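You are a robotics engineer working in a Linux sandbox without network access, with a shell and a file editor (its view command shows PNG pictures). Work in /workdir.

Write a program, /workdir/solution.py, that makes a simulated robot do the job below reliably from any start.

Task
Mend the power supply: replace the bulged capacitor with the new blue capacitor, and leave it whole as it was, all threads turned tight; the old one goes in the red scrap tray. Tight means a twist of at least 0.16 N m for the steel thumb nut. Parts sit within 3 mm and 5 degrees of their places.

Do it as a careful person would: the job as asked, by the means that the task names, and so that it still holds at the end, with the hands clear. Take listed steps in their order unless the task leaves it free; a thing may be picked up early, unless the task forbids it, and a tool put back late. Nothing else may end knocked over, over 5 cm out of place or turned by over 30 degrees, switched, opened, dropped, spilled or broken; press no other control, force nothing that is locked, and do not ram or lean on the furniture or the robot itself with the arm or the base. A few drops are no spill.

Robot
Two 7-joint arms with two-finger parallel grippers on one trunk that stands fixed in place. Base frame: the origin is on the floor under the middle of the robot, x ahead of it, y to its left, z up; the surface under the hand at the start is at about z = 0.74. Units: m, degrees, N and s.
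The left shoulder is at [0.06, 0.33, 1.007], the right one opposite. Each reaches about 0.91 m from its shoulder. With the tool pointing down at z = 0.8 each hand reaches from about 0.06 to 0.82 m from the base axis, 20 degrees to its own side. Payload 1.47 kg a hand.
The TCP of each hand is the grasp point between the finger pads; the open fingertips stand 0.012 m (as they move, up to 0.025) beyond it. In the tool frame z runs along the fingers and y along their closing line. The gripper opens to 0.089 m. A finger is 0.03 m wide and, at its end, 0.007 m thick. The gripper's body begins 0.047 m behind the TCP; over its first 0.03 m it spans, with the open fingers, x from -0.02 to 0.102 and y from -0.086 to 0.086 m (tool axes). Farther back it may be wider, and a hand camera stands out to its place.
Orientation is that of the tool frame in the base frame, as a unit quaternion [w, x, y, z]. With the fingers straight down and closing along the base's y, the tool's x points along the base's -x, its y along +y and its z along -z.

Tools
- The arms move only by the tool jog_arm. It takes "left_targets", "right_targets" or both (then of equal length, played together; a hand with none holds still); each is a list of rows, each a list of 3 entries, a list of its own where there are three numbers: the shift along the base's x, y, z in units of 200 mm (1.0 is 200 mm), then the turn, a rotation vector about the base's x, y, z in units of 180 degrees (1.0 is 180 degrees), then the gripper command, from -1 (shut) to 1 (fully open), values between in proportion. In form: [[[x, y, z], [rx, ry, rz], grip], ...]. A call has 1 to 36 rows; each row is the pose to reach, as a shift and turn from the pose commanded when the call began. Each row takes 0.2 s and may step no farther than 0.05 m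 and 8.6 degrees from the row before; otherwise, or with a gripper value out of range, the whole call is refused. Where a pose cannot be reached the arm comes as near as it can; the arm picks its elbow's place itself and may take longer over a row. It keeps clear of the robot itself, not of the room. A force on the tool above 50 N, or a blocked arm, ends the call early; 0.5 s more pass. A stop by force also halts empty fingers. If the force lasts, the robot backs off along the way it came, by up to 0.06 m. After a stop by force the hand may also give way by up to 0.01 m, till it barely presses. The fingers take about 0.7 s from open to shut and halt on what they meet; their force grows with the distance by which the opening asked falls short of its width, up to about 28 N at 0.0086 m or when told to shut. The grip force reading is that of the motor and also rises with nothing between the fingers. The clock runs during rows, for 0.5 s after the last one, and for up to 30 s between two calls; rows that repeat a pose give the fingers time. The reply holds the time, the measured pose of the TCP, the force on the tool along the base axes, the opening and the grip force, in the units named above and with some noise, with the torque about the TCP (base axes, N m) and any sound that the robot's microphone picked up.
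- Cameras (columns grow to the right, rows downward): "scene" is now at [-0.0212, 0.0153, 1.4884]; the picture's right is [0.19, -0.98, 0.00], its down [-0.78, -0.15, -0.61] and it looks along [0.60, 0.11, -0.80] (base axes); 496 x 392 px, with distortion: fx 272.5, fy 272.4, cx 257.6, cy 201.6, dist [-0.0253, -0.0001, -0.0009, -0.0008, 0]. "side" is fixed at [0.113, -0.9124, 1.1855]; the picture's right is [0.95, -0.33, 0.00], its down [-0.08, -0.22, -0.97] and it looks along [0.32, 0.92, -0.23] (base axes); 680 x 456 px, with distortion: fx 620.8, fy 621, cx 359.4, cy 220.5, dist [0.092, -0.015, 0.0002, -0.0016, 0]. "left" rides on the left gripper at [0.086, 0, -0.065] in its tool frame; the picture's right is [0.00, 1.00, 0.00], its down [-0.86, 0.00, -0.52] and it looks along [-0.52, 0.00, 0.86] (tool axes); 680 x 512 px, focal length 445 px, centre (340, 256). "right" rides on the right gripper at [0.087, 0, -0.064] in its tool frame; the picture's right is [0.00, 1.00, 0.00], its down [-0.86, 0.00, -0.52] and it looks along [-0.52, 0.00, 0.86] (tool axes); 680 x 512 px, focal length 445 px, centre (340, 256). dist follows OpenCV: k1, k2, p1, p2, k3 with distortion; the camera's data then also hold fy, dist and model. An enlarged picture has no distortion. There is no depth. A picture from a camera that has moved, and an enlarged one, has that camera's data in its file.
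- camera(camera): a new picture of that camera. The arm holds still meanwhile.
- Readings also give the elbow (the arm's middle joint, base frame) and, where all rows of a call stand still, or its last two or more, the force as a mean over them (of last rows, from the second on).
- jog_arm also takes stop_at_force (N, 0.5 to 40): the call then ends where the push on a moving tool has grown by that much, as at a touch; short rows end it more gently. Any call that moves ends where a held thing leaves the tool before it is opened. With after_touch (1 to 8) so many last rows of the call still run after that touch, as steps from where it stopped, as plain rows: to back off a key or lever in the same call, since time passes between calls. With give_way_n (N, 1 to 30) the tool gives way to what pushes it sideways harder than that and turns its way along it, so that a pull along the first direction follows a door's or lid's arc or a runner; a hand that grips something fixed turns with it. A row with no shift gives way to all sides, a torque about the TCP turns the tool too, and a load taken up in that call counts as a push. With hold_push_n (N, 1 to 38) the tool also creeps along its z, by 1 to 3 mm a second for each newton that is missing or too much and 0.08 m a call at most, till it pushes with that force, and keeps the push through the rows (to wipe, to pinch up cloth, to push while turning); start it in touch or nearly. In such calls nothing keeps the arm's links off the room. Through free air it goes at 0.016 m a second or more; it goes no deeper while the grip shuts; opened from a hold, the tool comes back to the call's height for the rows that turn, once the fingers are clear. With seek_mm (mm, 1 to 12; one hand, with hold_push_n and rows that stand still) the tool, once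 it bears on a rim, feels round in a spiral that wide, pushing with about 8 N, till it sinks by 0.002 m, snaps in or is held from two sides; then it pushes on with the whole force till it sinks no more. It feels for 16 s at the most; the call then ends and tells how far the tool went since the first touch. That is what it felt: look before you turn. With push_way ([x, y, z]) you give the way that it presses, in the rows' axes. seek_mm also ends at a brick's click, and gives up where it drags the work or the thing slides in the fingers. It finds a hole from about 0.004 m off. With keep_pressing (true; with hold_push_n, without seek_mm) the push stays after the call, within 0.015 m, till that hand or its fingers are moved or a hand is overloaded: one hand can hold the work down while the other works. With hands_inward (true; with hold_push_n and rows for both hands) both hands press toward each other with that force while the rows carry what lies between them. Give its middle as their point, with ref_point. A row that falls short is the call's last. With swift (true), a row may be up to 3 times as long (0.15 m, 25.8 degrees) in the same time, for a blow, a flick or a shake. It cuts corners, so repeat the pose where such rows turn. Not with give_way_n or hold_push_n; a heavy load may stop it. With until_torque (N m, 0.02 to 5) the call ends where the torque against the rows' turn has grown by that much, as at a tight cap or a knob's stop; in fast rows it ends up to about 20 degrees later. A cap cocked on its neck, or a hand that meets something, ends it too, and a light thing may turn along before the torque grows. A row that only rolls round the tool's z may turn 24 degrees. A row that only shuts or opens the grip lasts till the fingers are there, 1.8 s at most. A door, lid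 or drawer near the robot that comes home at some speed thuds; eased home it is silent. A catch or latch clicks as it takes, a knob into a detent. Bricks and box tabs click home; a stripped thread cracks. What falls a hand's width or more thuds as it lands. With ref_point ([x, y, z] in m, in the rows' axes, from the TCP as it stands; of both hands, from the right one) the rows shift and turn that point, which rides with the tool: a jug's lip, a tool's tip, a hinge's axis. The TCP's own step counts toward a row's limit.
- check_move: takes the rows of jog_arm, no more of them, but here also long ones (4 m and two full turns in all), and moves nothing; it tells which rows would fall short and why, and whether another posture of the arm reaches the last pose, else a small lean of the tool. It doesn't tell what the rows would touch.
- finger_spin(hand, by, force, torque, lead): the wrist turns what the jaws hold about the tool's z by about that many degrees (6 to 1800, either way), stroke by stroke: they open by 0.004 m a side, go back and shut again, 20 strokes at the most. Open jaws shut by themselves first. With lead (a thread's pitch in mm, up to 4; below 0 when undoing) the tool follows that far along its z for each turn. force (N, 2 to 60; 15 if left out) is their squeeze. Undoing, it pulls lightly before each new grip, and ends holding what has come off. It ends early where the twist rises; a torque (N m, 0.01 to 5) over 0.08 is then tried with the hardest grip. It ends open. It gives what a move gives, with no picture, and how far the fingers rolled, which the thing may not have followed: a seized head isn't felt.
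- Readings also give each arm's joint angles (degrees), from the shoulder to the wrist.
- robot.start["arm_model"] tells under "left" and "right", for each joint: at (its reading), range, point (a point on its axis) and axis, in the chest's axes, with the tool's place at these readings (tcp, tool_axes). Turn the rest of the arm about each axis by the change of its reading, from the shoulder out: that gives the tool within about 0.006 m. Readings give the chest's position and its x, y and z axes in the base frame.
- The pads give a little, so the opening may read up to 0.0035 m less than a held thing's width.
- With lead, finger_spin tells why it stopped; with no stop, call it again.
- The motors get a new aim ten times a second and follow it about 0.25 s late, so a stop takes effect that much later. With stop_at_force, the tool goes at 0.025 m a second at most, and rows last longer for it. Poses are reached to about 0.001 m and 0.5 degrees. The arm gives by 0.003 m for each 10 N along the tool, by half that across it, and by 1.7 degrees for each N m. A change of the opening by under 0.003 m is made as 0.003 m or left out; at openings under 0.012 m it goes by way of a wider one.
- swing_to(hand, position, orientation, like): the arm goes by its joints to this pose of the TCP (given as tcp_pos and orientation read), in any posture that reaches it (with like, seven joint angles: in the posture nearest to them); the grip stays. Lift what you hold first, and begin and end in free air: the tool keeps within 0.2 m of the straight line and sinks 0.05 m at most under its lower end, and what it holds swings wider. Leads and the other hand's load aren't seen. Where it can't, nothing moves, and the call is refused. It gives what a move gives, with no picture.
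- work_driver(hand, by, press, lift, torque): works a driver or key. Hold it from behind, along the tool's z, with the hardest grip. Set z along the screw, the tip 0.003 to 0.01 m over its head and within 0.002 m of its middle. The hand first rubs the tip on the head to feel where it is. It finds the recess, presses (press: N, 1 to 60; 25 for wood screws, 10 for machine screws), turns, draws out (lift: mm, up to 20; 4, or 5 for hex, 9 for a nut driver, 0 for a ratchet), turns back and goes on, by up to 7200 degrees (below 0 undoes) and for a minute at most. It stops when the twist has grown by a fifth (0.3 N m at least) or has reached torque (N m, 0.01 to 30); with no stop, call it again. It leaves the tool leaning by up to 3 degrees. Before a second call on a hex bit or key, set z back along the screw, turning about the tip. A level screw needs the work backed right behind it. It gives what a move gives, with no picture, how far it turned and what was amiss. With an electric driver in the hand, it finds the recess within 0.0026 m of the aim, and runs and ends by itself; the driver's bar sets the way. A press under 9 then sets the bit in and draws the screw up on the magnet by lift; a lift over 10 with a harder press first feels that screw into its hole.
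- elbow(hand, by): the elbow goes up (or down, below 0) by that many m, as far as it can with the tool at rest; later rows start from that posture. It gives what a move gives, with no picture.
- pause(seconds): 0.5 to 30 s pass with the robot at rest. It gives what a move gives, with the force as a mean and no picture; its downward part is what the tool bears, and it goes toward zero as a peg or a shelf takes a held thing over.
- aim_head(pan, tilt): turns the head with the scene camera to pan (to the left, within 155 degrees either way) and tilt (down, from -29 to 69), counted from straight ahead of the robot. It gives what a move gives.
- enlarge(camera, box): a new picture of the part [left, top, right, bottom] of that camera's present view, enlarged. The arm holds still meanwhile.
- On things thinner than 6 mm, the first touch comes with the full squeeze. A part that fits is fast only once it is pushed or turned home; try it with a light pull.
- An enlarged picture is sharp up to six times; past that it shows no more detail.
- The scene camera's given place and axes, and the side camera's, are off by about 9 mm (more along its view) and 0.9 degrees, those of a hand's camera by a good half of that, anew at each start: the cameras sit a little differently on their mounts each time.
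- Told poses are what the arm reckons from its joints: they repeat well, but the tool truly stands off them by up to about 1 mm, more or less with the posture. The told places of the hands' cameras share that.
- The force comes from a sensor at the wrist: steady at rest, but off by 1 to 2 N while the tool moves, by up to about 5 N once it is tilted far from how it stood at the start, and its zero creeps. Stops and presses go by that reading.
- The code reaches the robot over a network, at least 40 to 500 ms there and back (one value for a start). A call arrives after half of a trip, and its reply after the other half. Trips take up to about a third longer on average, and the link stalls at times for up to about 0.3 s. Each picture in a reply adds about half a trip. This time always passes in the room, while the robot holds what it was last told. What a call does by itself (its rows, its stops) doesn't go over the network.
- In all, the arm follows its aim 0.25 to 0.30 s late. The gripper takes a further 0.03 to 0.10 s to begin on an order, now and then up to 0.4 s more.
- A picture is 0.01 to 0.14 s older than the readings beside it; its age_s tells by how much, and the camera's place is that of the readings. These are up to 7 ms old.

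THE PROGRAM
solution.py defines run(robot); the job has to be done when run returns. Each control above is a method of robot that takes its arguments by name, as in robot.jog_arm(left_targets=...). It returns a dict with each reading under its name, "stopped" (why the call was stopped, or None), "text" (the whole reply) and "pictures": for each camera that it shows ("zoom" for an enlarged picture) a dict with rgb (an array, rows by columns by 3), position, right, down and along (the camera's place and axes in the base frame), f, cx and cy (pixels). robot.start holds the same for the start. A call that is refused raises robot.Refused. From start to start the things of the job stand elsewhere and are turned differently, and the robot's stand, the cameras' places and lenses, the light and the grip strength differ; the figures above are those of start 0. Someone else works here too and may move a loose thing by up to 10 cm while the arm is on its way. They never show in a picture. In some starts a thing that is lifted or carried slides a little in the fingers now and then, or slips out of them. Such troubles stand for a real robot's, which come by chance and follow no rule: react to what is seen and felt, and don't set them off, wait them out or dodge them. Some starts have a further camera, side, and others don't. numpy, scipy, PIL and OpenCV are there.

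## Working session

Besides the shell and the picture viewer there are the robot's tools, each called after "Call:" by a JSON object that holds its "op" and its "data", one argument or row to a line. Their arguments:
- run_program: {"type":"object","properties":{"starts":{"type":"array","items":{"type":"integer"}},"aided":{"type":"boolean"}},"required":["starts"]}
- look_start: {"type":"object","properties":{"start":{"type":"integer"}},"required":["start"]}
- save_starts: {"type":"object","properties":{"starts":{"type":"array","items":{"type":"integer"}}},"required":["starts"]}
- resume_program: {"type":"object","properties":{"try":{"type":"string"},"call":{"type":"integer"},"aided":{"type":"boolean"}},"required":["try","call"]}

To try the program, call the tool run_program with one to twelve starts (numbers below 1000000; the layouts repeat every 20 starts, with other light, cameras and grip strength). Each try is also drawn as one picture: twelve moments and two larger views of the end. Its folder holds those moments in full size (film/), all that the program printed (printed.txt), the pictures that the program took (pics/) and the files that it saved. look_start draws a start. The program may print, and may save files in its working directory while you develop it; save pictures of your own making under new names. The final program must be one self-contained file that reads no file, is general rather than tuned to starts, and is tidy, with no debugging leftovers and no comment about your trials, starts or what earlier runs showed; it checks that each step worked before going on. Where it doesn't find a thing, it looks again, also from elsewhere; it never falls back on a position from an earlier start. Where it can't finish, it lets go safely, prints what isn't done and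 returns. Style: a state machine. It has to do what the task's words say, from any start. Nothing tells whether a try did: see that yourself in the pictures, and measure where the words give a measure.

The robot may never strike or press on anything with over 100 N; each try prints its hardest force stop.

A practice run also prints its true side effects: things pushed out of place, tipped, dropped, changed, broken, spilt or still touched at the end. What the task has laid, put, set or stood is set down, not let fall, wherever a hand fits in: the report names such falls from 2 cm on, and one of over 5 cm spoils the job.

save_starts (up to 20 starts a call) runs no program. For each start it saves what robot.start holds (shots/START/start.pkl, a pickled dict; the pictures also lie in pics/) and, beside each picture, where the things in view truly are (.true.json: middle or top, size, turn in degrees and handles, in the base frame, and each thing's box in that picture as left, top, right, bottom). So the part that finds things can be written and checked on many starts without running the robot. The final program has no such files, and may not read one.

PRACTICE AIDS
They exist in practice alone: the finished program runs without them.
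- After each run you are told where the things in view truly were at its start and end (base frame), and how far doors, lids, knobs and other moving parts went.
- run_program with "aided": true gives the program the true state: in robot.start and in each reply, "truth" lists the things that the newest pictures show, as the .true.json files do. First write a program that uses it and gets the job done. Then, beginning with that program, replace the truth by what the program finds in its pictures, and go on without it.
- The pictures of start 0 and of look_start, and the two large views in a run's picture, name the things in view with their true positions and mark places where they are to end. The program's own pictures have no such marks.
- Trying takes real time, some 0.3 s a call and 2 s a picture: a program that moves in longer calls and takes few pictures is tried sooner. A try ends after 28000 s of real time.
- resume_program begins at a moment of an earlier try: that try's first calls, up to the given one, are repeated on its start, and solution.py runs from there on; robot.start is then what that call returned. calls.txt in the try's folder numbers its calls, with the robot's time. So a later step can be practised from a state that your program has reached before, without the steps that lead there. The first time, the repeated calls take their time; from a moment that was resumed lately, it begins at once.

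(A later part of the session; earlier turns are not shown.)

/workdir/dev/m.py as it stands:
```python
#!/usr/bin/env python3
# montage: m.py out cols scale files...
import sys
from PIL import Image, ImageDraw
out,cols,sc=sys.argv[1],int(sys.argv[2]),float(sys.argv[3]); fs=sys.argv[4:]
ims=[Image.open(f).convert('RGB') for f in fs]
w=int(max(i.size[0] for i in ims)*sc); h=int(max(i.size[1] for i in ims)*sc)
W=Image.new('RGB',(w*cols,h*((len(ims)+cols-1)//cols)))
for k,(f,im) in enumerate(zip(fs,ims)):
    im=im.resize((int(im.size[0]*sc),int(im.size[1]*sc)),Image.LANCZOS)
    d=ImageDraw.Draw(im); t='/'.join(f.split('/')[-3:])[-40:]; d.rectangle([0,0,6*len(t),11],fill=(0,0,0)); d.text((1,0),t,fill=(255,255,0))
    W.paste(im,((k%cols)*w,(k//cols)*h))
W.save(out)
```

View /workdir/runs/054_start42/film.png

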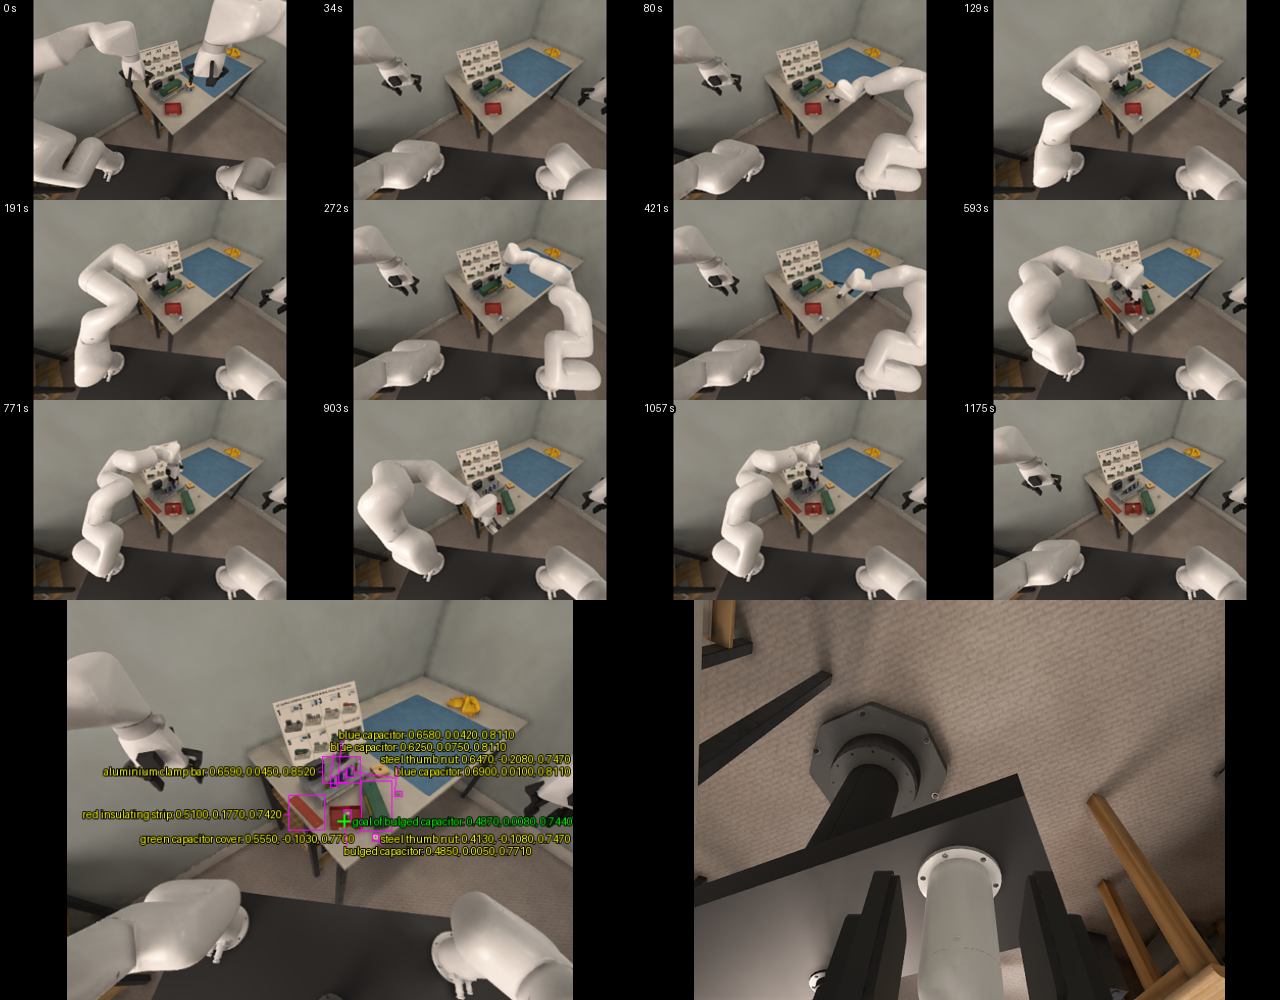

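```bash
cd /workdir; ls runs/054_start42 runs/054_start42/pics | head -150; wc -l runs/054_start42/calls.txt; cat src/60_job.py
```

```text
runs/054_start42:
calls.txt
film
film.png
pics
printed.txt
solution.py

runs/054_start42/pics:
000_left.json
000_left.png
000_right.json
000_right.png
000_scene.json
000_scene.png
000_side.json
000_side.png
005_scene.json
005_scene.png
006_zoom.json
006_zoom.png
009_right.json
009_right.png
011_right.json
011_right.png
014_right.json
014_right.png
016_right.json
016_right.png
018_right.json
018_right.png
020_right.json
020_right.png
027_left.json
027_left.png
029_left.json
029_left.png
032_left.json
032_left.png
034_left.json
034_left.png
036_left.json
036_left.png
038_left.json
038_left.png
043_right.json
043_right.png
059_left.json
059_left.png
074_left.json
074_left.png
116_right.json
116_right.png
191_left.json
191_left.png
193_left.json
193_left.png
195_left.json
195_left.png
197_left.json
197_left.png
200_left.json
200_left.png
211_left.json
211_left.png
213_left.json
213_left.png
215_left.json
215_left.png
217_left.json
217_left.png
219_left.json
219_left.png
230_left.json
230_left.png
232_left.json
232_left.png
235_left.json
235_left.png
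237_left.json
237_left.png
239_left.json
239_left.png
250_left.json
250_left.png
256_left.json
256_left.png
264_left.json
264_left.png
266_left.json
266_left.png
272_left.json
272_left.png
290_left.json
290_left.png
292_left.json
292_left.png
299_left.json
299_left.png
348_left.json
348_left.png
356_left.json
356_left.png
405_left.json
405_left.png
412_left.json
412_left.png
461_left.json
461_left.png
468_left.json
468_left.png
516_left.json
516_left.png
524_left.json
524_left.png
572_left.json
572_left.png
579_left.json
579_left.png
571 runs/054_start42/calls.txt


# ---------------------------------------------------------------- the job

class State(Enum):
    SURVEY = auto()
    CALIBRATE = auto()
    PLAN = auto()
    SEARCH = auto()
    REVIEW = auto()
    FETCH = auto()
    MAKE_ROOM = auto()
    DRAG_OUT = auto()
    PARK = auto()
    TIP_OVER = auto()
    UNDO_NUT = auto()
    LIFT_OFF = auto()
    FIND_OLD = auto()
    UNPLUG = auto()
    SCRAP_OLD = auto()
    CHECK_TRAY = auto()
    PLUG_IN = auto()
    PUT_ON = auto()
    START_NUT = auto()
    TIGHTEN = auto()
    INSPECT = auto()
    RECOVER = auto()
    GIVE_UP = auto()
    DONE = auto()


class Repair:
    """The state machine. Each state is a method of the same name that returns the next state or raises Trouble."""
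    MOST_SEARCHES, MOST_TROUBLES, MOST_VISITS = 3, 6, 14

    def __init__(self, robot):
        self.link = Link(robot)
        self.arms = [Arm(self.link, side) for side in ("left", "right")]
        self.bench = Bench(self.arms)
        self.part = self.grip = self.hold = self.bump = None
        self.scrapped = False
        self.troubles, self.visits = Counter(), Counter()

    def run(self, state=State.SURVEY):
        while state is not State.DONE:
            step = state, self.part
            self.visits[step] += 1
            if self.visits[step] > self.MOST_VISITS and state not in (State.PLAN, State.GIVE_UP):
                state = State.GIVE_UP
            try:
                state = getattr(self, state.name.lower())()
            except FAILURES as trouble:
                print(f"{state.name.lower()}: {trouble}")
                self.troubles[step] += 1
                most = self.MOST_SEARCHES if state is State.SEARCH else self.MOST_TROUBLES
                state = State.RECOVER if self.troubles[step] < most else State.GIVE_UP

    # ---- moving about

    def use(self, arm):
        """Hand the work to an arm; the other one goes out of the way."""
        if arm is not self.arm:
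            self.rest()
            self.arm = arm

    def rest(self):
        self.travel(self.arm.rest_pose)

    def travel(self, goal, opening=None):
        """Go to a pose in free air. If the hand meets something on the way, bump says where it was heading."""
        arm = self.arm
        arm.opening = arm.opening if opening is None else opening
        earlier_bump, self.bump = self.bump, goal
        for last_try in (False, True):
            arm.follow(self.low_way(goal) if self.hold else self.high_way(goal), swift=not self.hold)
            arm.raise_elbow()
            if last_try or not arm.twisted or self.hold and arm.pose.near(goal, 0.008, 5):
                break
            arm.untwist()
        if not arm.pose.near(goal, 0.008, 5):
            raise Trouble(f"the {arm.side} arm fell short of its goal")
        self.bump = earlier_bump

    def high_way(self, goal):
        """The empty hand goes up, over everything and down."""
        arm, start = self.arm, self.arm.aim
        points = hand_points(max(arm.opening, arm.width))
        sweep = np.array([pose.at(0.0).outer(points) for pose in [start, *arm.route(start, goal, step=0.015, swing=6)]])
        height = np.clip(self.bench.clutter().headroom(sweep).max(), BENCH_Z + 0.09, BENCH_Z + 0.37)
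        ends = [pose if height < pose.pos[2] + 0.002 else arm.drawn_in(pose.at(height)) for pose in (start, goal)]
        return line(start, ends[0].pos, 0.03) + arm.route(*ends, swing=16) + line(ends[1], goal.pos, 0.025)

    def low_way(self, goal):
        """A load stays as low as things allow, also if it droops, so that it cannot fall far; it is turned where it is lowest."""
        arm, start, clutter = self.arm, self.arm.aim, self.bench.clutter(self.part)
        tip, droops = UP * tip_length(arm.width), (0, 30, 60) if abs(self.grip.slide) > 0.035 else (0,)
        load = self.hold.inner(self.part.points) - tip
        points = np.vstack([hand_points(arm.width),
                            *(load @ turn([0, -droop * np.sign(self.grip.slide), 0]) + tip for droop in droops)])
        turns, ways = [start, *arm.route(start, goal, swing=1)], []
        track = ground_track(self.bench.corners_of_way(self.part, start.pos, goal.pos), 100)
        for turning in ((0, len(track) - 1), (0, len(track) / 2), (len(track) / 2, len(track) - 1)):
            chain = [Pose(place, turns[round(np.interp(index, turning, (0, len(turns) - 1)))].axes)
                     for index, place in enumerate(track)]
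            needs = ndimage.maximum_filter1d(clutter.headroom(np.array([pose.outer(points) for pose in chain])), 3)
            needs = np.array([start.pos[2], *np.ceil(needs.clip(max=BENCH_Z + 0.37) / 0.008) * 0.008, goal.pos[2]])
            heights = np.minimum(np.maximum.accumulate(needs), np.maximum.accumulate(needs[::-1])[::-1])[1:-1]
            ways.append(pace([start, *(pose.at(height) for pose, height in zip(chain, heights)), goal], 0.03, 8))
        base = min(start.pos[2], goal.pos[2]) - 0.02
        way = min(ways, key=lambda way: sum(pose.pos[2] - base + 9 * (abs(arm.wrist_angle(pose)) > 160) for pose in way))
        return [arm.drawn_in(pose) for pose in way[:-1]] + way[-1:]

    def look_at(self, point, height, afresh=False):
        """Take a hand camera's picture of a point from above; afresh asks for another side than the present one."""
        clutter, views = self.bench.clutter(), []
        for arm, wrist in itertools.product(self.arms, range(-135, 136, 15)):
            yaw = arm.easy_yaw(point) + wrist
            wanted = Pose(at_height(point, height) + (0.06 - 0.4 * (height - point[2])) * heading(yaw), tool_axes(yaw))
            pose = arm.drawn_in(wanted)
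            cost = (min(arm.strain(pose), 9) / 3 + arm.way_to(pose) + 20 * flat_distance(pose.pos, wanted.pos)
                    + 300 * max(0.0, 0.015 - clutter.gap(pose.outer(hand_points(JAW_OPEN))))
                    + 3 * (afresh and abs(wrap(yaw - split_axes(self.arm.pose.axes)[0])) < 80))
            views.append((cost, arm, pose))
        _, arm, pose = min(views, key=lambda view: view[0])
        self.use(arm)
        self.travel(pose, JAW_OPEN)
        return arm.look()

    def look_round(self, place, afresh=False):
        """Two wide pictures of a place from different sides. Each arm has its own small error, which is taken out."""
        pictures = []
        for other_side in (afresh, True):
            pictures.append(self.look_at(at_height(place, BENCH_Z + 0.03), BENCH_Z + 0.27, other_side))
            pictures[-1].eye += self.bench.supply.pos - self.arm.supply.pos
        return pictures

    # ---- seeing

    def sightings(self, picture, part, around, radius, swing=180, floor=BENCH_Z):
        """For each way of resting on a level, that of around first, the best sighting of a part within radius of there."""
        others = self.bench.clutter(part)

        def possible(places):
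            if floor > BENCH_Z + 0.01:
                return abs(others.floors(places) - floor) < 0.003
            if part.shape.size < 0.06:
                return others.shows(places, picture.eye) & (others.gaps(places - UP * 0.006) > -0.003)
            return others.gaps(places - UP * 0.002) > -0.015

        for tilt in sorted(part.tilts, key=lambda tilt: tilt != part.tilt(around)):
            tumbled = tilt != part.tilt(around)
            shape, guess = part.lying_shape if tilt % 180 else part.shape, part.resting(around.pos, around.yaw, tilt, floor)
            sighting = picture.find(shape, guess, radius + part.height * tumbled, 180 if tumbled else swing,
                                    possible if radius > 0.03 or tumbled else None)
            beneath, ray = others.floors(part.middle(sighting.pose)) - floor, picture.eye - sighting.pose.pos
            raised = 0.002 < beneath < 0.008 and part is not self.bench.tray
            yield picture.fit(sighting.shape, sighting.pose.moved(ray * beneath / ray[2])) if raised else sighting

    def sight(self, picture, part, around, radius, swing=180, floor=BENCH_Z, trust=0.0):
        """The best sighting of a loose part near a pose; its last known way of resting gets the benefit of doubt.

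        A nut looks much the same either way up, so it gets no more than trust; from straight above its ends cannot be told apart.
        """
        sightings, doubt = self.sightings(picture, part, around, radius, swing, floor), trust + 0.08 * (part.shape is not NUT)
        first = next(sightings)
        if radius < 0.03 and first.merit + 2 * doubt > 0.88:
            return first
        rivals = [rival for rival in sightings
                  if abs(part.tilt(rival.pose) - part.tilt(around)) < 180 or not picture.straight_over(rival.pose.pos)]
        return max([first, *rivals], key=lambda sighting: sighting.merit + doubt * (sighting is first))

    def locate(self, picture, part, trust=0.0):
        """Look for a loose part where it was, then on the bench around there. Tells whether it was found."""
        picture.screen = self.bench.clutter(part)
        if part.hidden(part.pose, picture.screen, picture.eye) > 0.7:
            return True
        if part.askew(part.pose):
            sighting = picture.find(part.shape, part.pose, 0.012)
            found = sighting.merit > 0.4
        else:
            sighting = self.sight(picture, part, part.pose, 0.02, 12, part.floor(part.pose), trust)
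            if sighting.merit < 0.66:
                sighting = max(sighting, self.sight(picture, part, part.pose, 0.13, trust=trust), key=lambda seen: seen.merit)
            found = sighting.sure or sighting.merit > 0.45 and sighting.pose.near(part.pose, 0.004, 3)
        if found:
            part.pose = sighting.pose
        else:
            part.refuted += (part.pose,)
            part.lose(part.pose)
        return found

    def keep_track(self, picture, radius):
        """Follow up the other loose things in a picture, as far as it shows them well."""
        for other in self.bench.parts:
            if other is self.part or other.astray and other is not self.bench.old or other.fitted or other.pose is None:
                continue
            pixel = picture.project(other.pose.pos)
            if all(-60 < pixel) and all(pixel < np.add(picture.rgb.shape[1::-1], 60)):
                picture.screen = self.bench.clutter(other)
                sighting = next(self.sightings(picture, other, other.pose, 0.015, 8, other.floor(other.pose)))
                if sighting.merit < 0.55 and radius:
                    sighting = self.sight(picture, other, other.pose, radius)
                other.pose = sighting.pose if sighting.merit > 0.7 and sighting.seen > 0.5 else other.pose
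        picture.screen = None

    def facing_stripe(self, picture, cap):
        """An upright capacitor's pose with x toward its stripe; where its top glares, from another side."""
        for further in range(4):
            pose = stripe_pose(picture, cap)
            if pose:
                return pose
            picture = self.look_at(cap.pos, cap.pos[2] + 0.065 + 0.012 * further, afresh=True)
        raise Trouble("the capacitor's stripe does not show")

    def candidates(self, pictures, part, around):
        """How a lost part may lie in two pictures, on the bench or on other things, as (merit, shape, pose)."""
        others = self.bench.clutter(part)
        for picture in pictures:
            picture.screen = others
        if part.shape in PLATES:
            return [(sighting.merit, sighting.shape, sighting.pose) for sighting in fallen_plate(pictures, part.shape, around)]
        levels = [(around, 0.17, BENCH_Z)]
        for frame, half in others.above(BENCH_Z + 0.012).boxes:
            if (part is not self.bench.tray and 0.02 < min(half[:2]) < 0.1 and flat_distance(frame.pos, around.pos) < 0.17
                    and self.bench.supply.inner(frame.pos)[1] < 0.06):
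                levels.append((frame, math.hypot(*half[:2]) + 0.02, frame.pos[2] + half[2]))
        found = []
        for (picture, other), (frame, radius, floor) in itertools.product((pictures, pictures[::-1]), levels):
            for sighting in self.sightings(picture, part, frame, radius, floor=floor):
                if sighting.sure:
                    second = other.find(sighting.shape, sighting.pose, 0.008, 6)
                    found.append((sighting.merit + (second.support - 0.66) * second.seen, sighting.pose))
        return [(merit, part.shape, pose) for merit, pose in found if merit > part.shape.least_merit + 0.05]

    def measure_hold(self):
        """See how the part sits in the fingers."""
        part, picture, tool = self.part, self.arm.look(at_load=True), self.arm.pose
        guess = tool @ self.hold.inverse()
        if part.shape in PLATES:
            gripped, slid = held_plate(picture, part.shape, guess, tool.axes[:, 1])
        else:
            gripped = picture.find(part.shape, guess, 0.012)
            slid = picture.fit(part.shape, gripped.pose, WIDE_REACHES, free_height=True)
        sighting = slid if slid.support > gripped.support and not slid.pose.near(gripped.pose, 0.002, 3) else gripped
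        if sighting.support < 0.4:
            raise Trouble(f"the {part.name} does not sit well in the fingers")
        pose = part is self.bench.new and cross_pose(picture, sighting.pose) or sighting.pose
< truncated lines 370-645 >
... - self.grip.righting)) @ self.hold.inverse())
        spot = self.bench.parking_spot(part, self.arm, self.hold, tilt)
        part.spot = None
        if spot is None:
            raise Trouble(f"there is no room for the {part.name}")
        self.set_down(spot)
        return State.PLAN

    def tip_over(self):
        """Stand the toppled cover on a long edge, just past its balance, so that it sinks on by a quarter turn."""
        spot = self.bench.parking_spot(self.part, self.arm, self.hold, PAST_BALANCE)
        if spot is None:
            raise Trouble(f"there is no room to right the {self.part.name}")
        self.set_down(spot)
        self.part.lose(spot)
        return State.SEARCH

    # ---- states: taking the supply apart

    def nut_on_stud(self):
        """Hover over the nut's stud; tells where the nut's top is if it shows there, else None."""
        nut, arm = self.part, self.part.arm
        self.use(arm)
        home = self.bench.home(nut)
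        for end in (0, 0.6):
            self.travel(self.nut_tool(home.pos, end).moved(UP * 0.035), 2 * NUT_RADIUS + 0.012)
            picture = arm.look()
            sighting = picture.find(NUT, home, 0.012, free_height=True)
            if sighting.sure and flat_distance(sighting.pose.pos, home.pos) < 0.003:
                down = sighting.pose.pos[2] < NUT_TOP_Z + 0.0015
                return picture.fit(NUT, home).pose.pos if down else at_height(home.pos, sighting.pose.pos[2])
        return None

    def missing(self):
        """Note that the part is not in its place in the supply."""
        self.part.lose(self.bench.home(self.part))
        return State.SEARCH

    def nut_tool(self, top, end):
        """The tool's pose on a nut at one end of a stroke (1: counter-clockwise, -1: clockwise) or in its middle."""
        nut = self.part
        return nut.tool_pose(Pose.level(top, nut.arm.easy_yaw(top) + end * self.bench.sweep(nut)), Grip(0, nut.pitch))

    def wind_to(self, top, end):
        """Open the jaws round the nut and go to an end of the stroke."""
        arm, goal = self.arm, self.nut_tool(top, end)
        arm.opening, arm.load_width, aim = 2 * NUT_RADIUS + 0.012, None, arm.aim
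        angle = arm.wrist_angle(goal) - arm.wrist_angle(aim)
        angle += wrap(split_axes(goal.axes)[0] - split_axes(aim.axes)[0] - angle)
        above = aim.pos[2] > goal.pos[2] + 0.005
        arm.follow([aim] + screw(goal.at(aim.pos[2]) if above else goal, top, -angle, 20, lead=0)[::-1], swift=True)
        if above and arm.feel(goal):
            raise Trouble(f"the fingers did not get down round the {self.part.name}")

    def stroke(self, top, way):
        """The poses of a whole stroke with shut jaws (way 1: undoing, -1: tightening)."""
        self.arm.opening, self.arm.load_width = 0.0, 2 * NUT_RADIUS
        rolls = not self.part.pitch and flat_distance(self.arm.aim.pos, top) < 0.003
        return screw(self.arm.aim, top, way * 2 * self.bench.sweep(self.part), 20 if rolls else 8.3)

    def undo_nut(self):
        nut, arm, top = self.part, self.part.arm, self.nut_on_stud()
        if top is None:
            return self.missing()
        lead = THREAD_PITCH * self.bench.sweep(nut) / 180
        nut.twist = 0.0
        for _ in range(math.ceil(12 * THREAD_PITCH / lead)):
            self.wind_to(top, -1)
            fast = self.is_fast(arm.support, self.stroke(top, 1)[1:])
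            top = at_height(top, min(top[2] + lead, STUD_TIP_Z + NUT_HEIGHT - 0.002))
            if not fast:
                rise = arm.pose.pos[2] - self.nut_tool(top, 1).pos[2]
                self.take_over(Pose.level(top + UP * rise, split_axes(arm.pose.axes)[0]), Grip(0, nut.pitch))
                return State.PARK
        raise Trouble(f"the {nut.name} does not come off")

    def plate_on_studs(self):
        """Hover over the plate's place in the supply; tells its pose if it lies flat there, else None."""
        plate = self.part
        self.use(plate.arm)
        home, grip = self.bench.home(plate), self.bench.home_grip(plate)
        self.travel(plate.tool_pose(home, grip).moved(UP * HOVER), plate.width(home, grip) + 2 * grip.play)
        sighting = self.arm.look().find(plate.shape, home, 0.008, 3, free_height=True)
        return sighting.pose.at(home.pos[2]) if sighting.sure and sighting.pose.near(home, 0.0035, 1.5) else None

    def lift_off(self):
        plate, pose = self.part, self.plate_on_studs()
        if pose is None:
            return self.missing()
        self.close_on(pose, self.bench.lifting_grip(plate))
        self.arm.rise(STUD_TIP_Z + 0.008 - pose.pos[2] + plate.height, 0.004 + plate.height / 15)
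        return State.PARK

    def look_at_sockets(self, arm):
        self.use(arm)
        middle = arm.supply.at(CAP_TOP_Z)
        along = min((middle.yaw, middle.yaw + 180), key=lambda yaw: abs(wrap(yaw - arm.easy_yaw(middle.pos))))
        self.travel(arm.drawn_in(Pose(middle.pos + UP * 0.075 + 0.005 * heading(along), tool_axes(along))), JAW_OPEN)
        return arm.look()

    def find_old(self):
        bench, old = self.bench, self.bench.old
        picture = self.look_at_sockets(bench.plates[-1].arm)
        rim = circle(CAP_RADIUS - 0.0015, -0.001)
        brownness = [picture.share(BROWN, self.arm.supply @ socket, rim) - picture.share(BLUE, self.arm.supply @ socket, rim)
                     for socket in bench.sockets]
        if np.diff(sorted(brownness))[-1] < 0.3:
            raise Trouble("no capacitor stands out as the bulged one")
        old.home = bench.new.home = bench.sockets[int(np.argmax(brownness))]
        for cap in (old, bench.new):
            bench.assign(cap)
        return State.UNPLUG

    def unplug(self):
        cap = self.part
        self.use(cap.arm)
        home, grip = self.bench.home(cap), self.bench.home_grip(cap)
        self.travel(cap.tool_pose(home, grip).moved(UP * 0.05), 2 * (CAP_RADIUS + grip.play))
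        self.close_on(home, grip)
        self.arm.rise(0.025, 0.002)
        return State.SCRAP_OLD if cap is self.bench.old else State.PARK

    def scrap_old(self):
        bench, arm, old, tray = self.bench, self.arm, self.bench.old, self.bench.tray
        tilt = old.tilt(arm.pose @ self.hold.inverse())
        for looks in range(4):
            spots = [old.resting(tray.pose.pos, yaw, tilt, TRAY_FLOOR_Z) for yaw in range(0, 360, 10)]
            spots = [spot.moved(at_height(spot.axes[:, 2], 0) * CAP_LENGTH / 2) for spot in spots]
            clutter = bench.clutter(old, tray)
            costs = [arm.strain(spot @ self.hold, HOVER) + arm.way_to(spot @ self.hold)
                     + 200 * max(0.0, 0.014 - bench.hand_gap(clutter, spot @ self.hold, arm.width + 0.014)) for spot in spots]
            if min(costs) == math.inf:
                return State.PARK
            spot = spots[int(np.argmin(costs))]
            hover = (spot @ self.hold).moved(UP * 0.045)
            if looks and flat_distance(arm.pose.pos, hover.pos) < 0.02:
                break
            self.travel(arm.drawn_in(hover))
            if not self.locate(arm.look(load=[self.hold.inner(solid) for solid in old.shape.solids]), tray):
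                return State.PARK
        self.set_down(spot)
        return State.CHECK_TRAY

    def check_tray(self):
        """See whether the old capacitor is in the tray."""
        old, tray = self.bench.old, self.bench.tray
        picture = self.look_at(tray.pose.pos, BENCH_Z + 0.18)
        if not self.locate(picture, tray):
            return State.PLAN
        old.pose = old.pose or old.resting(tray.pose.pos, floor=TRAY_FLOOR_Z)
        self.scrapped = self.locate(picture, old) and self.bench.in_tray(old)
        return State.PLAN

    # ---- states: putting it together

    def line_up(self, home, rise, gap):
        """Hover by rise over the part's place, see how it sits in the fingers, and line it up by gap over its place."""
        self.travel((home @ self.hold).moved(UP * rise))
        self.measure_hold()
        seat = home @ self.hold
        if self.arm.feel(seat.moved(UP * gap), gentle=0.002):
            raise Trouble(f"the {self.part.name} met something on its way in")
        return seat

    def plug_in(self):
        cap, arm = self.part, self.arm
        seat = self.line_up(self.bench.home(cap), 0.03, PLUG_LENGTH + 0.003)
        free = arm.support
        arm.feel(seat, gentle=0.02)
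        if arm.pose.pos[2] > seat.pos[2] + PLUG_LENGTH - 0.0005:
            arm.press(10, seek_mm=4)
            arm.follow(arm.route(arm.aim, seat.at(arm.aim.pos[2])))
        for push in (20, 27, 34):
            arm.press(push, rows=10)
            self.unload(free)
            arm.reckon(arm.pose, True)
            arm.follow(arm.route(arm.aim, seat.at(arm.aim.pos[2])))
            if arm.pose.pos[2] < seat.pos[2] + 0.002 and self.is_fast(free):
                break
        else:
            raise Trouble("the new capacitor does not click home")
        cap.fitted = True
        self.let_go()
        picture = self.look_at_sockets(arm)
        home = self.bench.home(cap)
        sighting = picture.find(NEW_CAP, home, 0.006)
        if not sighting.sure or not self.facing_stripe(picture, sighting.pose).near(home, 0.0025, 3.5):
            print("the new capacitor does not stand true in its socket")
            return State.UNPLUG
        return State.PLAN

    def put_on(self):
        plate, arm = self.part, self.arm
        home = self.bench.home(plate)
        tips = STUD_TIP_Z - home.pos[2] + (0.003 if plate.shape is COVER else plate.height)
        seat = self.line_up(home, STUD_TIP_Z + 0.012 - home.pos[2] + plate.height, tips + 0.003)
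        for miss in [radius * heading(home.yaw + angle) for radius, step in ((0.0, 360), (0.001, 60), (0.002, 30))
                     for angle in range(30, 390, step)]:
            arm.feel(seat.moved(miss - UP * 0.004), gentle=0.04)
            if arm.pose.pos[2] < seat.pos[2] + 0.005:
                break
            arm.rise(seat.pos[2] + tips + 0.003 - arm.aim.pos[2])
        else:
            raise Trouble(f"the {plate.name} does not go over the studs")
        plate.fitted, arm.supply = True, arm.supply.moved(miss)
        self.let_go()
        return State.PLAN if self.plate_on_studs() else self.missing()

    def start_nut(self):
        """Set the nut on its stud and turn it until the thread has caught."""
        nut, arm = self.part, self.arm
        top = at_height(self.bench.home(nut).pos, STUD_TIP_Z + NUT_HEIGHT)
        on_tip = Pose.level(top, arm.easy_yaw(top) + self.bench.sweep(nut) - self.grip.yaw)
        for _ in range(3):
            seat = self.line_up(on_tip, 0.014, 0.003)
            free = arm.support
            arm.feel(seat.moved(-UP * 0.008), gentle=0.012)
            if arm.pose.pos[2] > seat.pos[2] - 0.001:
                arm.press(4, seek_mm=3)
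            arm.follow(self.stroke(top, -1), hold_push_n=3, push_way=(-UP).tolist())
            self.unload(free)
            if self.is_fast(free):
                nut.fitted, nut.pose = True, arm.pose @ self.hold.inverse()
                self.hold = None
                return State.TIGHTEN
        raise Trouble(f"the thread of the {nut.name} does not catch")

    def tighten(self):
        """Run the nut down, then go on in small steps. Its twist is the second highest reading, as one may be a spike."""
        nut, arm = self.part, self.part.arm
        top = nut.pose.pos if arm is self.arm and arm.loaded else self.nut_on_stud()
        if top is None:
            return self.missing()
        top = at_height(self.bench.home(nut).pos, top[2])
        lead = THREAD_PITCH * self.bench.sweep(nut) / 180
        firm_strokes, twists = 0, [nut.twist] * 2
        for _ in range(math.ceil(12 * THREAD_PITCH / lead)):
            self.wind_to(top, 1)
            slack = self.twist_about(top)
            if arm.follow(self.stroke(top, -1), until_torque=0.1):
                firm_strokes += 1
                for _ in range(16):
                    arm.follow(screw(arm.aim, top, -4, 4)[1:] * 2)
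                    twists.append(self.twist_about(top) - slack)
                    nut.twist = sorted(twists)[-2]
                    if nut.twist > WELL_TIGHT or arm.wrist_angle(arm.pose) < -self.bench.sweep(nut) - 8:
                        break
            top = at_height(top, max(top[2] - lead, NUT_TOP_Z))
            if nut.twist > WELL_TIGHT or firm_strokes == 3 and nut.twist > SURELY_TIGHT or firm_strokes == 5:
                break
        self.let_go()
        if nut.twist < SURELY_TIGHT:
            raise Trouble(f"the {nut.name} does not get tight")
        top = self.nut_on_stud()
        if top is None:
            return self.missing()
        if top[2] > NUT_TOP_Z + 0.0025:
            print(f"the {nut.name} binds before it is down")
            return State.UNDO_NUT
        return State.PLAN

    def twist_about(self, axis):
        """The counter-clockwise torque on the tool about the vertical through a point."""
        arm = self.arm
        return float((arm.reading("wrist_torque") + np.cross(arm.pose.pos - axis, arm.reading("force")))[2])

    # ---- states: the end, and trouble

    def inspect(self):
        self.check_tray()
        if not self.scrapped or self.bench.tray.pose is None:
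            return State.PLAN
        self.travel(self.arm.rest_pose, JAW_OPEN)
        print("The supply is mended: " + ", ".join(f"{nut.name} {nut.twist:.2f} N m" for nut in self.bench.nuts))
        return State.DONE

    def recover(self):
        """Get the hand free: a part that it still holds goes back on the bench."""
        arm, part = self.arm, self.part
        if self.hold and arm.loaded and not arm.feel(arm.aim.moved(UP * 0.02), force=8):
            return State.PARK
        if self.hold:
            part.lose(arm.pose @ self.hold.inverse())
            self.let_go()
            return State.SEARCH
        arm.jaws(min(max(arm.opening, arm.width + 0.012), JAW_OPEN))
        if arm.pose.pos[2] < BENCH_Z + 0.18:
            arm.rise(0.04)
        return State.PLAN

    def give_up(self):
        bench = self.bench
        try:
            if self.hold and self.arm.loaded:
                self.arm.feel(self.arm.aim.at(BENCH_Z))
                self.let_go()
            self.hold = None
            self.arm.jaws(JAW_OPEN)
            if bench.supply:
                self.travel(self.arm.rest_pose)
        except FAILURES as trouble:
            print(f"could not clear the hands: {trouble}")
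        undone = [f"the {part.name} is not in its place" for part in (bench.new, *bench.plates, *bench.nuts) if not part.fitted]
        undone += [f"the {nut.name} is not known to be tight" for nut in bench.nuts if nut.twist < TIGHT]
        undone += [] if self.scrapped else ["the bulged capacitor is not in the scrap tray"]
        print("Not done: " + "; ".join(undone or ["the last check"]))
        return State.DONE


def run(robot):
    Repair(robot).run()
```

```bash
cd /workdir && P=runs/054_start42/pics; python3 dev/m.py dev/v.png 3 0.8 $P/290_left.png $P/292_left.png $P/299_left.png $P/348_left.png $P/356_left.png $P/412_left.png; sed -n 185,240p runs/054_start42/calls.txt | cut -c1-150 | head -5; sed -n 280,345p runs/054_start42/calls.txt | cut -c1-170; cat dev/off.py | head -120
```

```text
185 517.7 s jog_arm
186 519.1 s jog_arm
187 520.1 s jog_arm
188 521.8 s jog_arm
189 524.2 s jog_arm
280 689.6 s jog_arm
281 691.7 s jog_arm
282 692.5 s jog_arm
283 694.8 s jog_arm
284 695.6 s jog_arm
285 697.7 s jog_arm
286 698.5 s jog_arm
287 700.7 s jog_arm
288 701.5 s jog_arm
289 703.7 s jog_arm
290 704.5 s jog_arm
291 706.6 s jog_arm
292 707.5 s jog_arm
293 709.5 s jog_arm
294 710.3 s jog_arm
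295 713.0 s jog_arm
296 718.4 s jog_arm
297 722.4 s jog_arm
298 723.5 s jog_arm
299 724.5 s jog_arm
300 726.1 s jog_arm
301 727.0 s jog_arm
302 727.1 s camera
303 732.2 s jog_arm
304 733.0 s jog_arm
305 734.2 s jog_arm
306 735.5 s jog_arm
307 740.8 s jog_arm
308 742.0 s pause
309 742.1 s camera
310 743.8 s jog_arm
311 746.1 s jog_arm
312 746.9 s jog_arm
313 749.1 s jog_arm
314 750.0 s jog_arm
315 752.0 s jog_arm
316 752.9 s jog_arm
317 755.1 s jog_arm
318 755.9 s jog_arm
319 758.0 s jog_arm
320 758.9 s jog_arm
321 761.2 s jog_arm
322 762.0 s jog_arm
323 764.2 s jog_arm
324 765.1 s jog_arm
325 767.2 s jog_arm
326 768.1 s jog_arm
327 770.3 s jog_arm
328 771.2 s jog_arm
329 773.2 s jog_arm
330 774.2 s jog_arm
331 776.5 s jog_arm
332 777.4 s jog_arm
333 779.5 s jog_arm
334 780.3 s jog_arm
335 782.6 s jog_arm
336 783.5 s jog_arm
337 785.6 s jog_arm
338 786.6 s jog_arm
339 788.3 s jog_arm
340 789.1 s jog_arm
341 791.2 s jog_arm
342 792.0 s jog_arm
343 794.1 s jog_arm
344 795.0 s jog_arm
345 797.1 s jog_arm
# offline helpers
import sys,glob,json,pickle,os,time
import numpy as np, cv2
_src=''.join(open(f).read() for f in sorted(glob.glob('/workdir/src/[0-9]*.py')))
exec(compile(_src,'sol','exec'),globals())
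np.set_printoptions(precision=4,suppress=True,linewidth=170)
def recs(run):
    R=[]
    with open(f'{run}/rec.pkl','rb') as f:
        while True:
            try: R.append(pickle.load(f))
            except EOFError: break
    return R
def pics(run):
    "list of (call number, camera, data, reply)"
    out=[]; last=None
    files=[f for f in sorted(glob.glob(f'{run}/pics/*.png')) if not os.path.basename(f).startswith('000')]
    R=recs(run); total=sum(len(r['pictures']) for _,_,r in R); files=files[max(len(files)-total,0):]
    for i,(n,kw,r) in enumerate(R):
        if 'left_tcp_pos' in r: last=r
        for c,p in r['pictures'].items():
            f=files[len(out):len(out)+1]; assert not f or f[0].endswith(c+'.png')
            if f:
                p=dict(p); p['rgb']=cv2.imread(f[0])[...,::-1]; out.append((i+1,c,p,dict(last,truth=r.get('truth'))))
    return out
def toolpose(r,side): return Pose(np.array(r[side+'_tcp_pos']),Rotation.from_quat(np.roll(r[side+'_orientation'],-1)).as_matrix())
def mkpic(c,p,r,mount=np.zeros(6)):
    if c in('left','right'):
        T=toolpose(r,c); w=r[c+'_gripper_width']
        return Picture(p,mount,[T.outer(finger_points(w,s)) for s in(1,-1)])
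    return Picture(p,mount)
def draw(pic,items,crop=None,scale=1,text=''):
    im=np.ascontiguousarray(pic.data['rgb']).copy()
    im=(im*(0.6+0.4*pic.clear[...,None])).astype(np.uint8)
    o=np.zeros(2)
    if crop is not None:
        c=pic.project(crop[0]); h=crop[1]; o=np.round(c-h)
        im=cv2.warpAffine(im,np.float32([[1,0,-o[0]],[0,1,-o[1]]]),(2*h,2*h))
    im=cv2.resize(im,None,fx=scale,fy=scale,interpolation=cv2.INTER_CUBIC)
    for sh,pose in items:
        pts,_=sh.edges(pose,pic.eye,0.002)
        for u,v in (pic.project(pose.outer(pts))-o+0.5)*scale-0.5:
            if abs(u)<5000 and abs(v)<5000: cv2.circle(im,(int(u*16),int(v*16)),12,(255,0,255),-1,cv2.LINE_AA,4)
    cv2.putText(im,text,(2,12),0,0.42,(0,0,0),3); cv2.putText(im,text,(2,12),0,0.42,(255,255,0),1)
    return im
def sheet(ims,cols,out='/workdir/dev/v.png'):
    h=max(i.shape[0] for i in ims); w=max(i.shape[1] for i in ims); rows=(len(ims)+cols-1)//cols
    S=np.zeros((rows*h,cols*w,3),np.uint8)
    for k,i in enumerate(ims): S[k//cols*h:k//cols*h+i.shape[0],k%cols*w:k%cols*w+i.shape[1]]=i
    cv2.imwrite(out,S[...,::-1])
def tr(r,key): return [x for x in (r.get('truth') or []) if key in x['name'] and 'centre' in x]
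def mounts(run):
    f=sorted(glob.glob(f'{run}/snap/*.pkl'),key=lambda s:int(os.path.basename(s)[:-4]))
    d=pickle.load(open(f[-1],'rb')); return {'left':d['arms'][0][1],'right':d['arms'][1][1]},d
def offset(run):
    return int([l for l in open(f'{run}/log.txt') if l.startswith('  ') and l.split()[0].isdigit()][0].split()[0])-1
def cpics(run):
    M,_=mounts(run); o=offset(run)
    return {n+o:(mkpic(c,p,r,M.get(c,np.zeros(6))),r,c) for n,c,p,r in pics(run)}
def fpic(run,name,mount=np.zeros(6),width=None,blind=True):
    "picture of a final-build run; the tool pose is derived from the camera's"
    f=glob.glob(f'/workdir/runs/{run}*/pics/{name}*.png')[0]; d=json.load(open(f[:-3]+'json')); d['rgb']=cv2.imread(f)[...,::-1]
    C=np.array([d['right'],d['down'],d['along']]).T; s,c=.5165,.8563
    A=C@np.array([[0,1,0],[-c,0,-s],[-s,0,c]]); A=Rotation.from_matrix(A).as_matrix()
    T=Pose(np.array(d['position'])-A@HAND_CAMERA,A)
    return Picture(d,mount,[T.outer(finger_points(width or JAW_OPEN,s)) for s in(1,-1)] if blind else ()),T
def fcal(run,side,supply):
    names=[os.path.basename(f)[:-4] for f in sorted(glob.glob(f'/workdir/runs/{run}*/pics/*_{side}.png'))][1:7]
    P=[fpic(run,n)[0] for n in names]
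    rough=P[0].find(COVER,supply.at(COVER_TOP_Z),0.06,8,reaches=(24,12,6,4),free_height=True).pose.at(0.0)
    return adjust_mount(P,rough)
```

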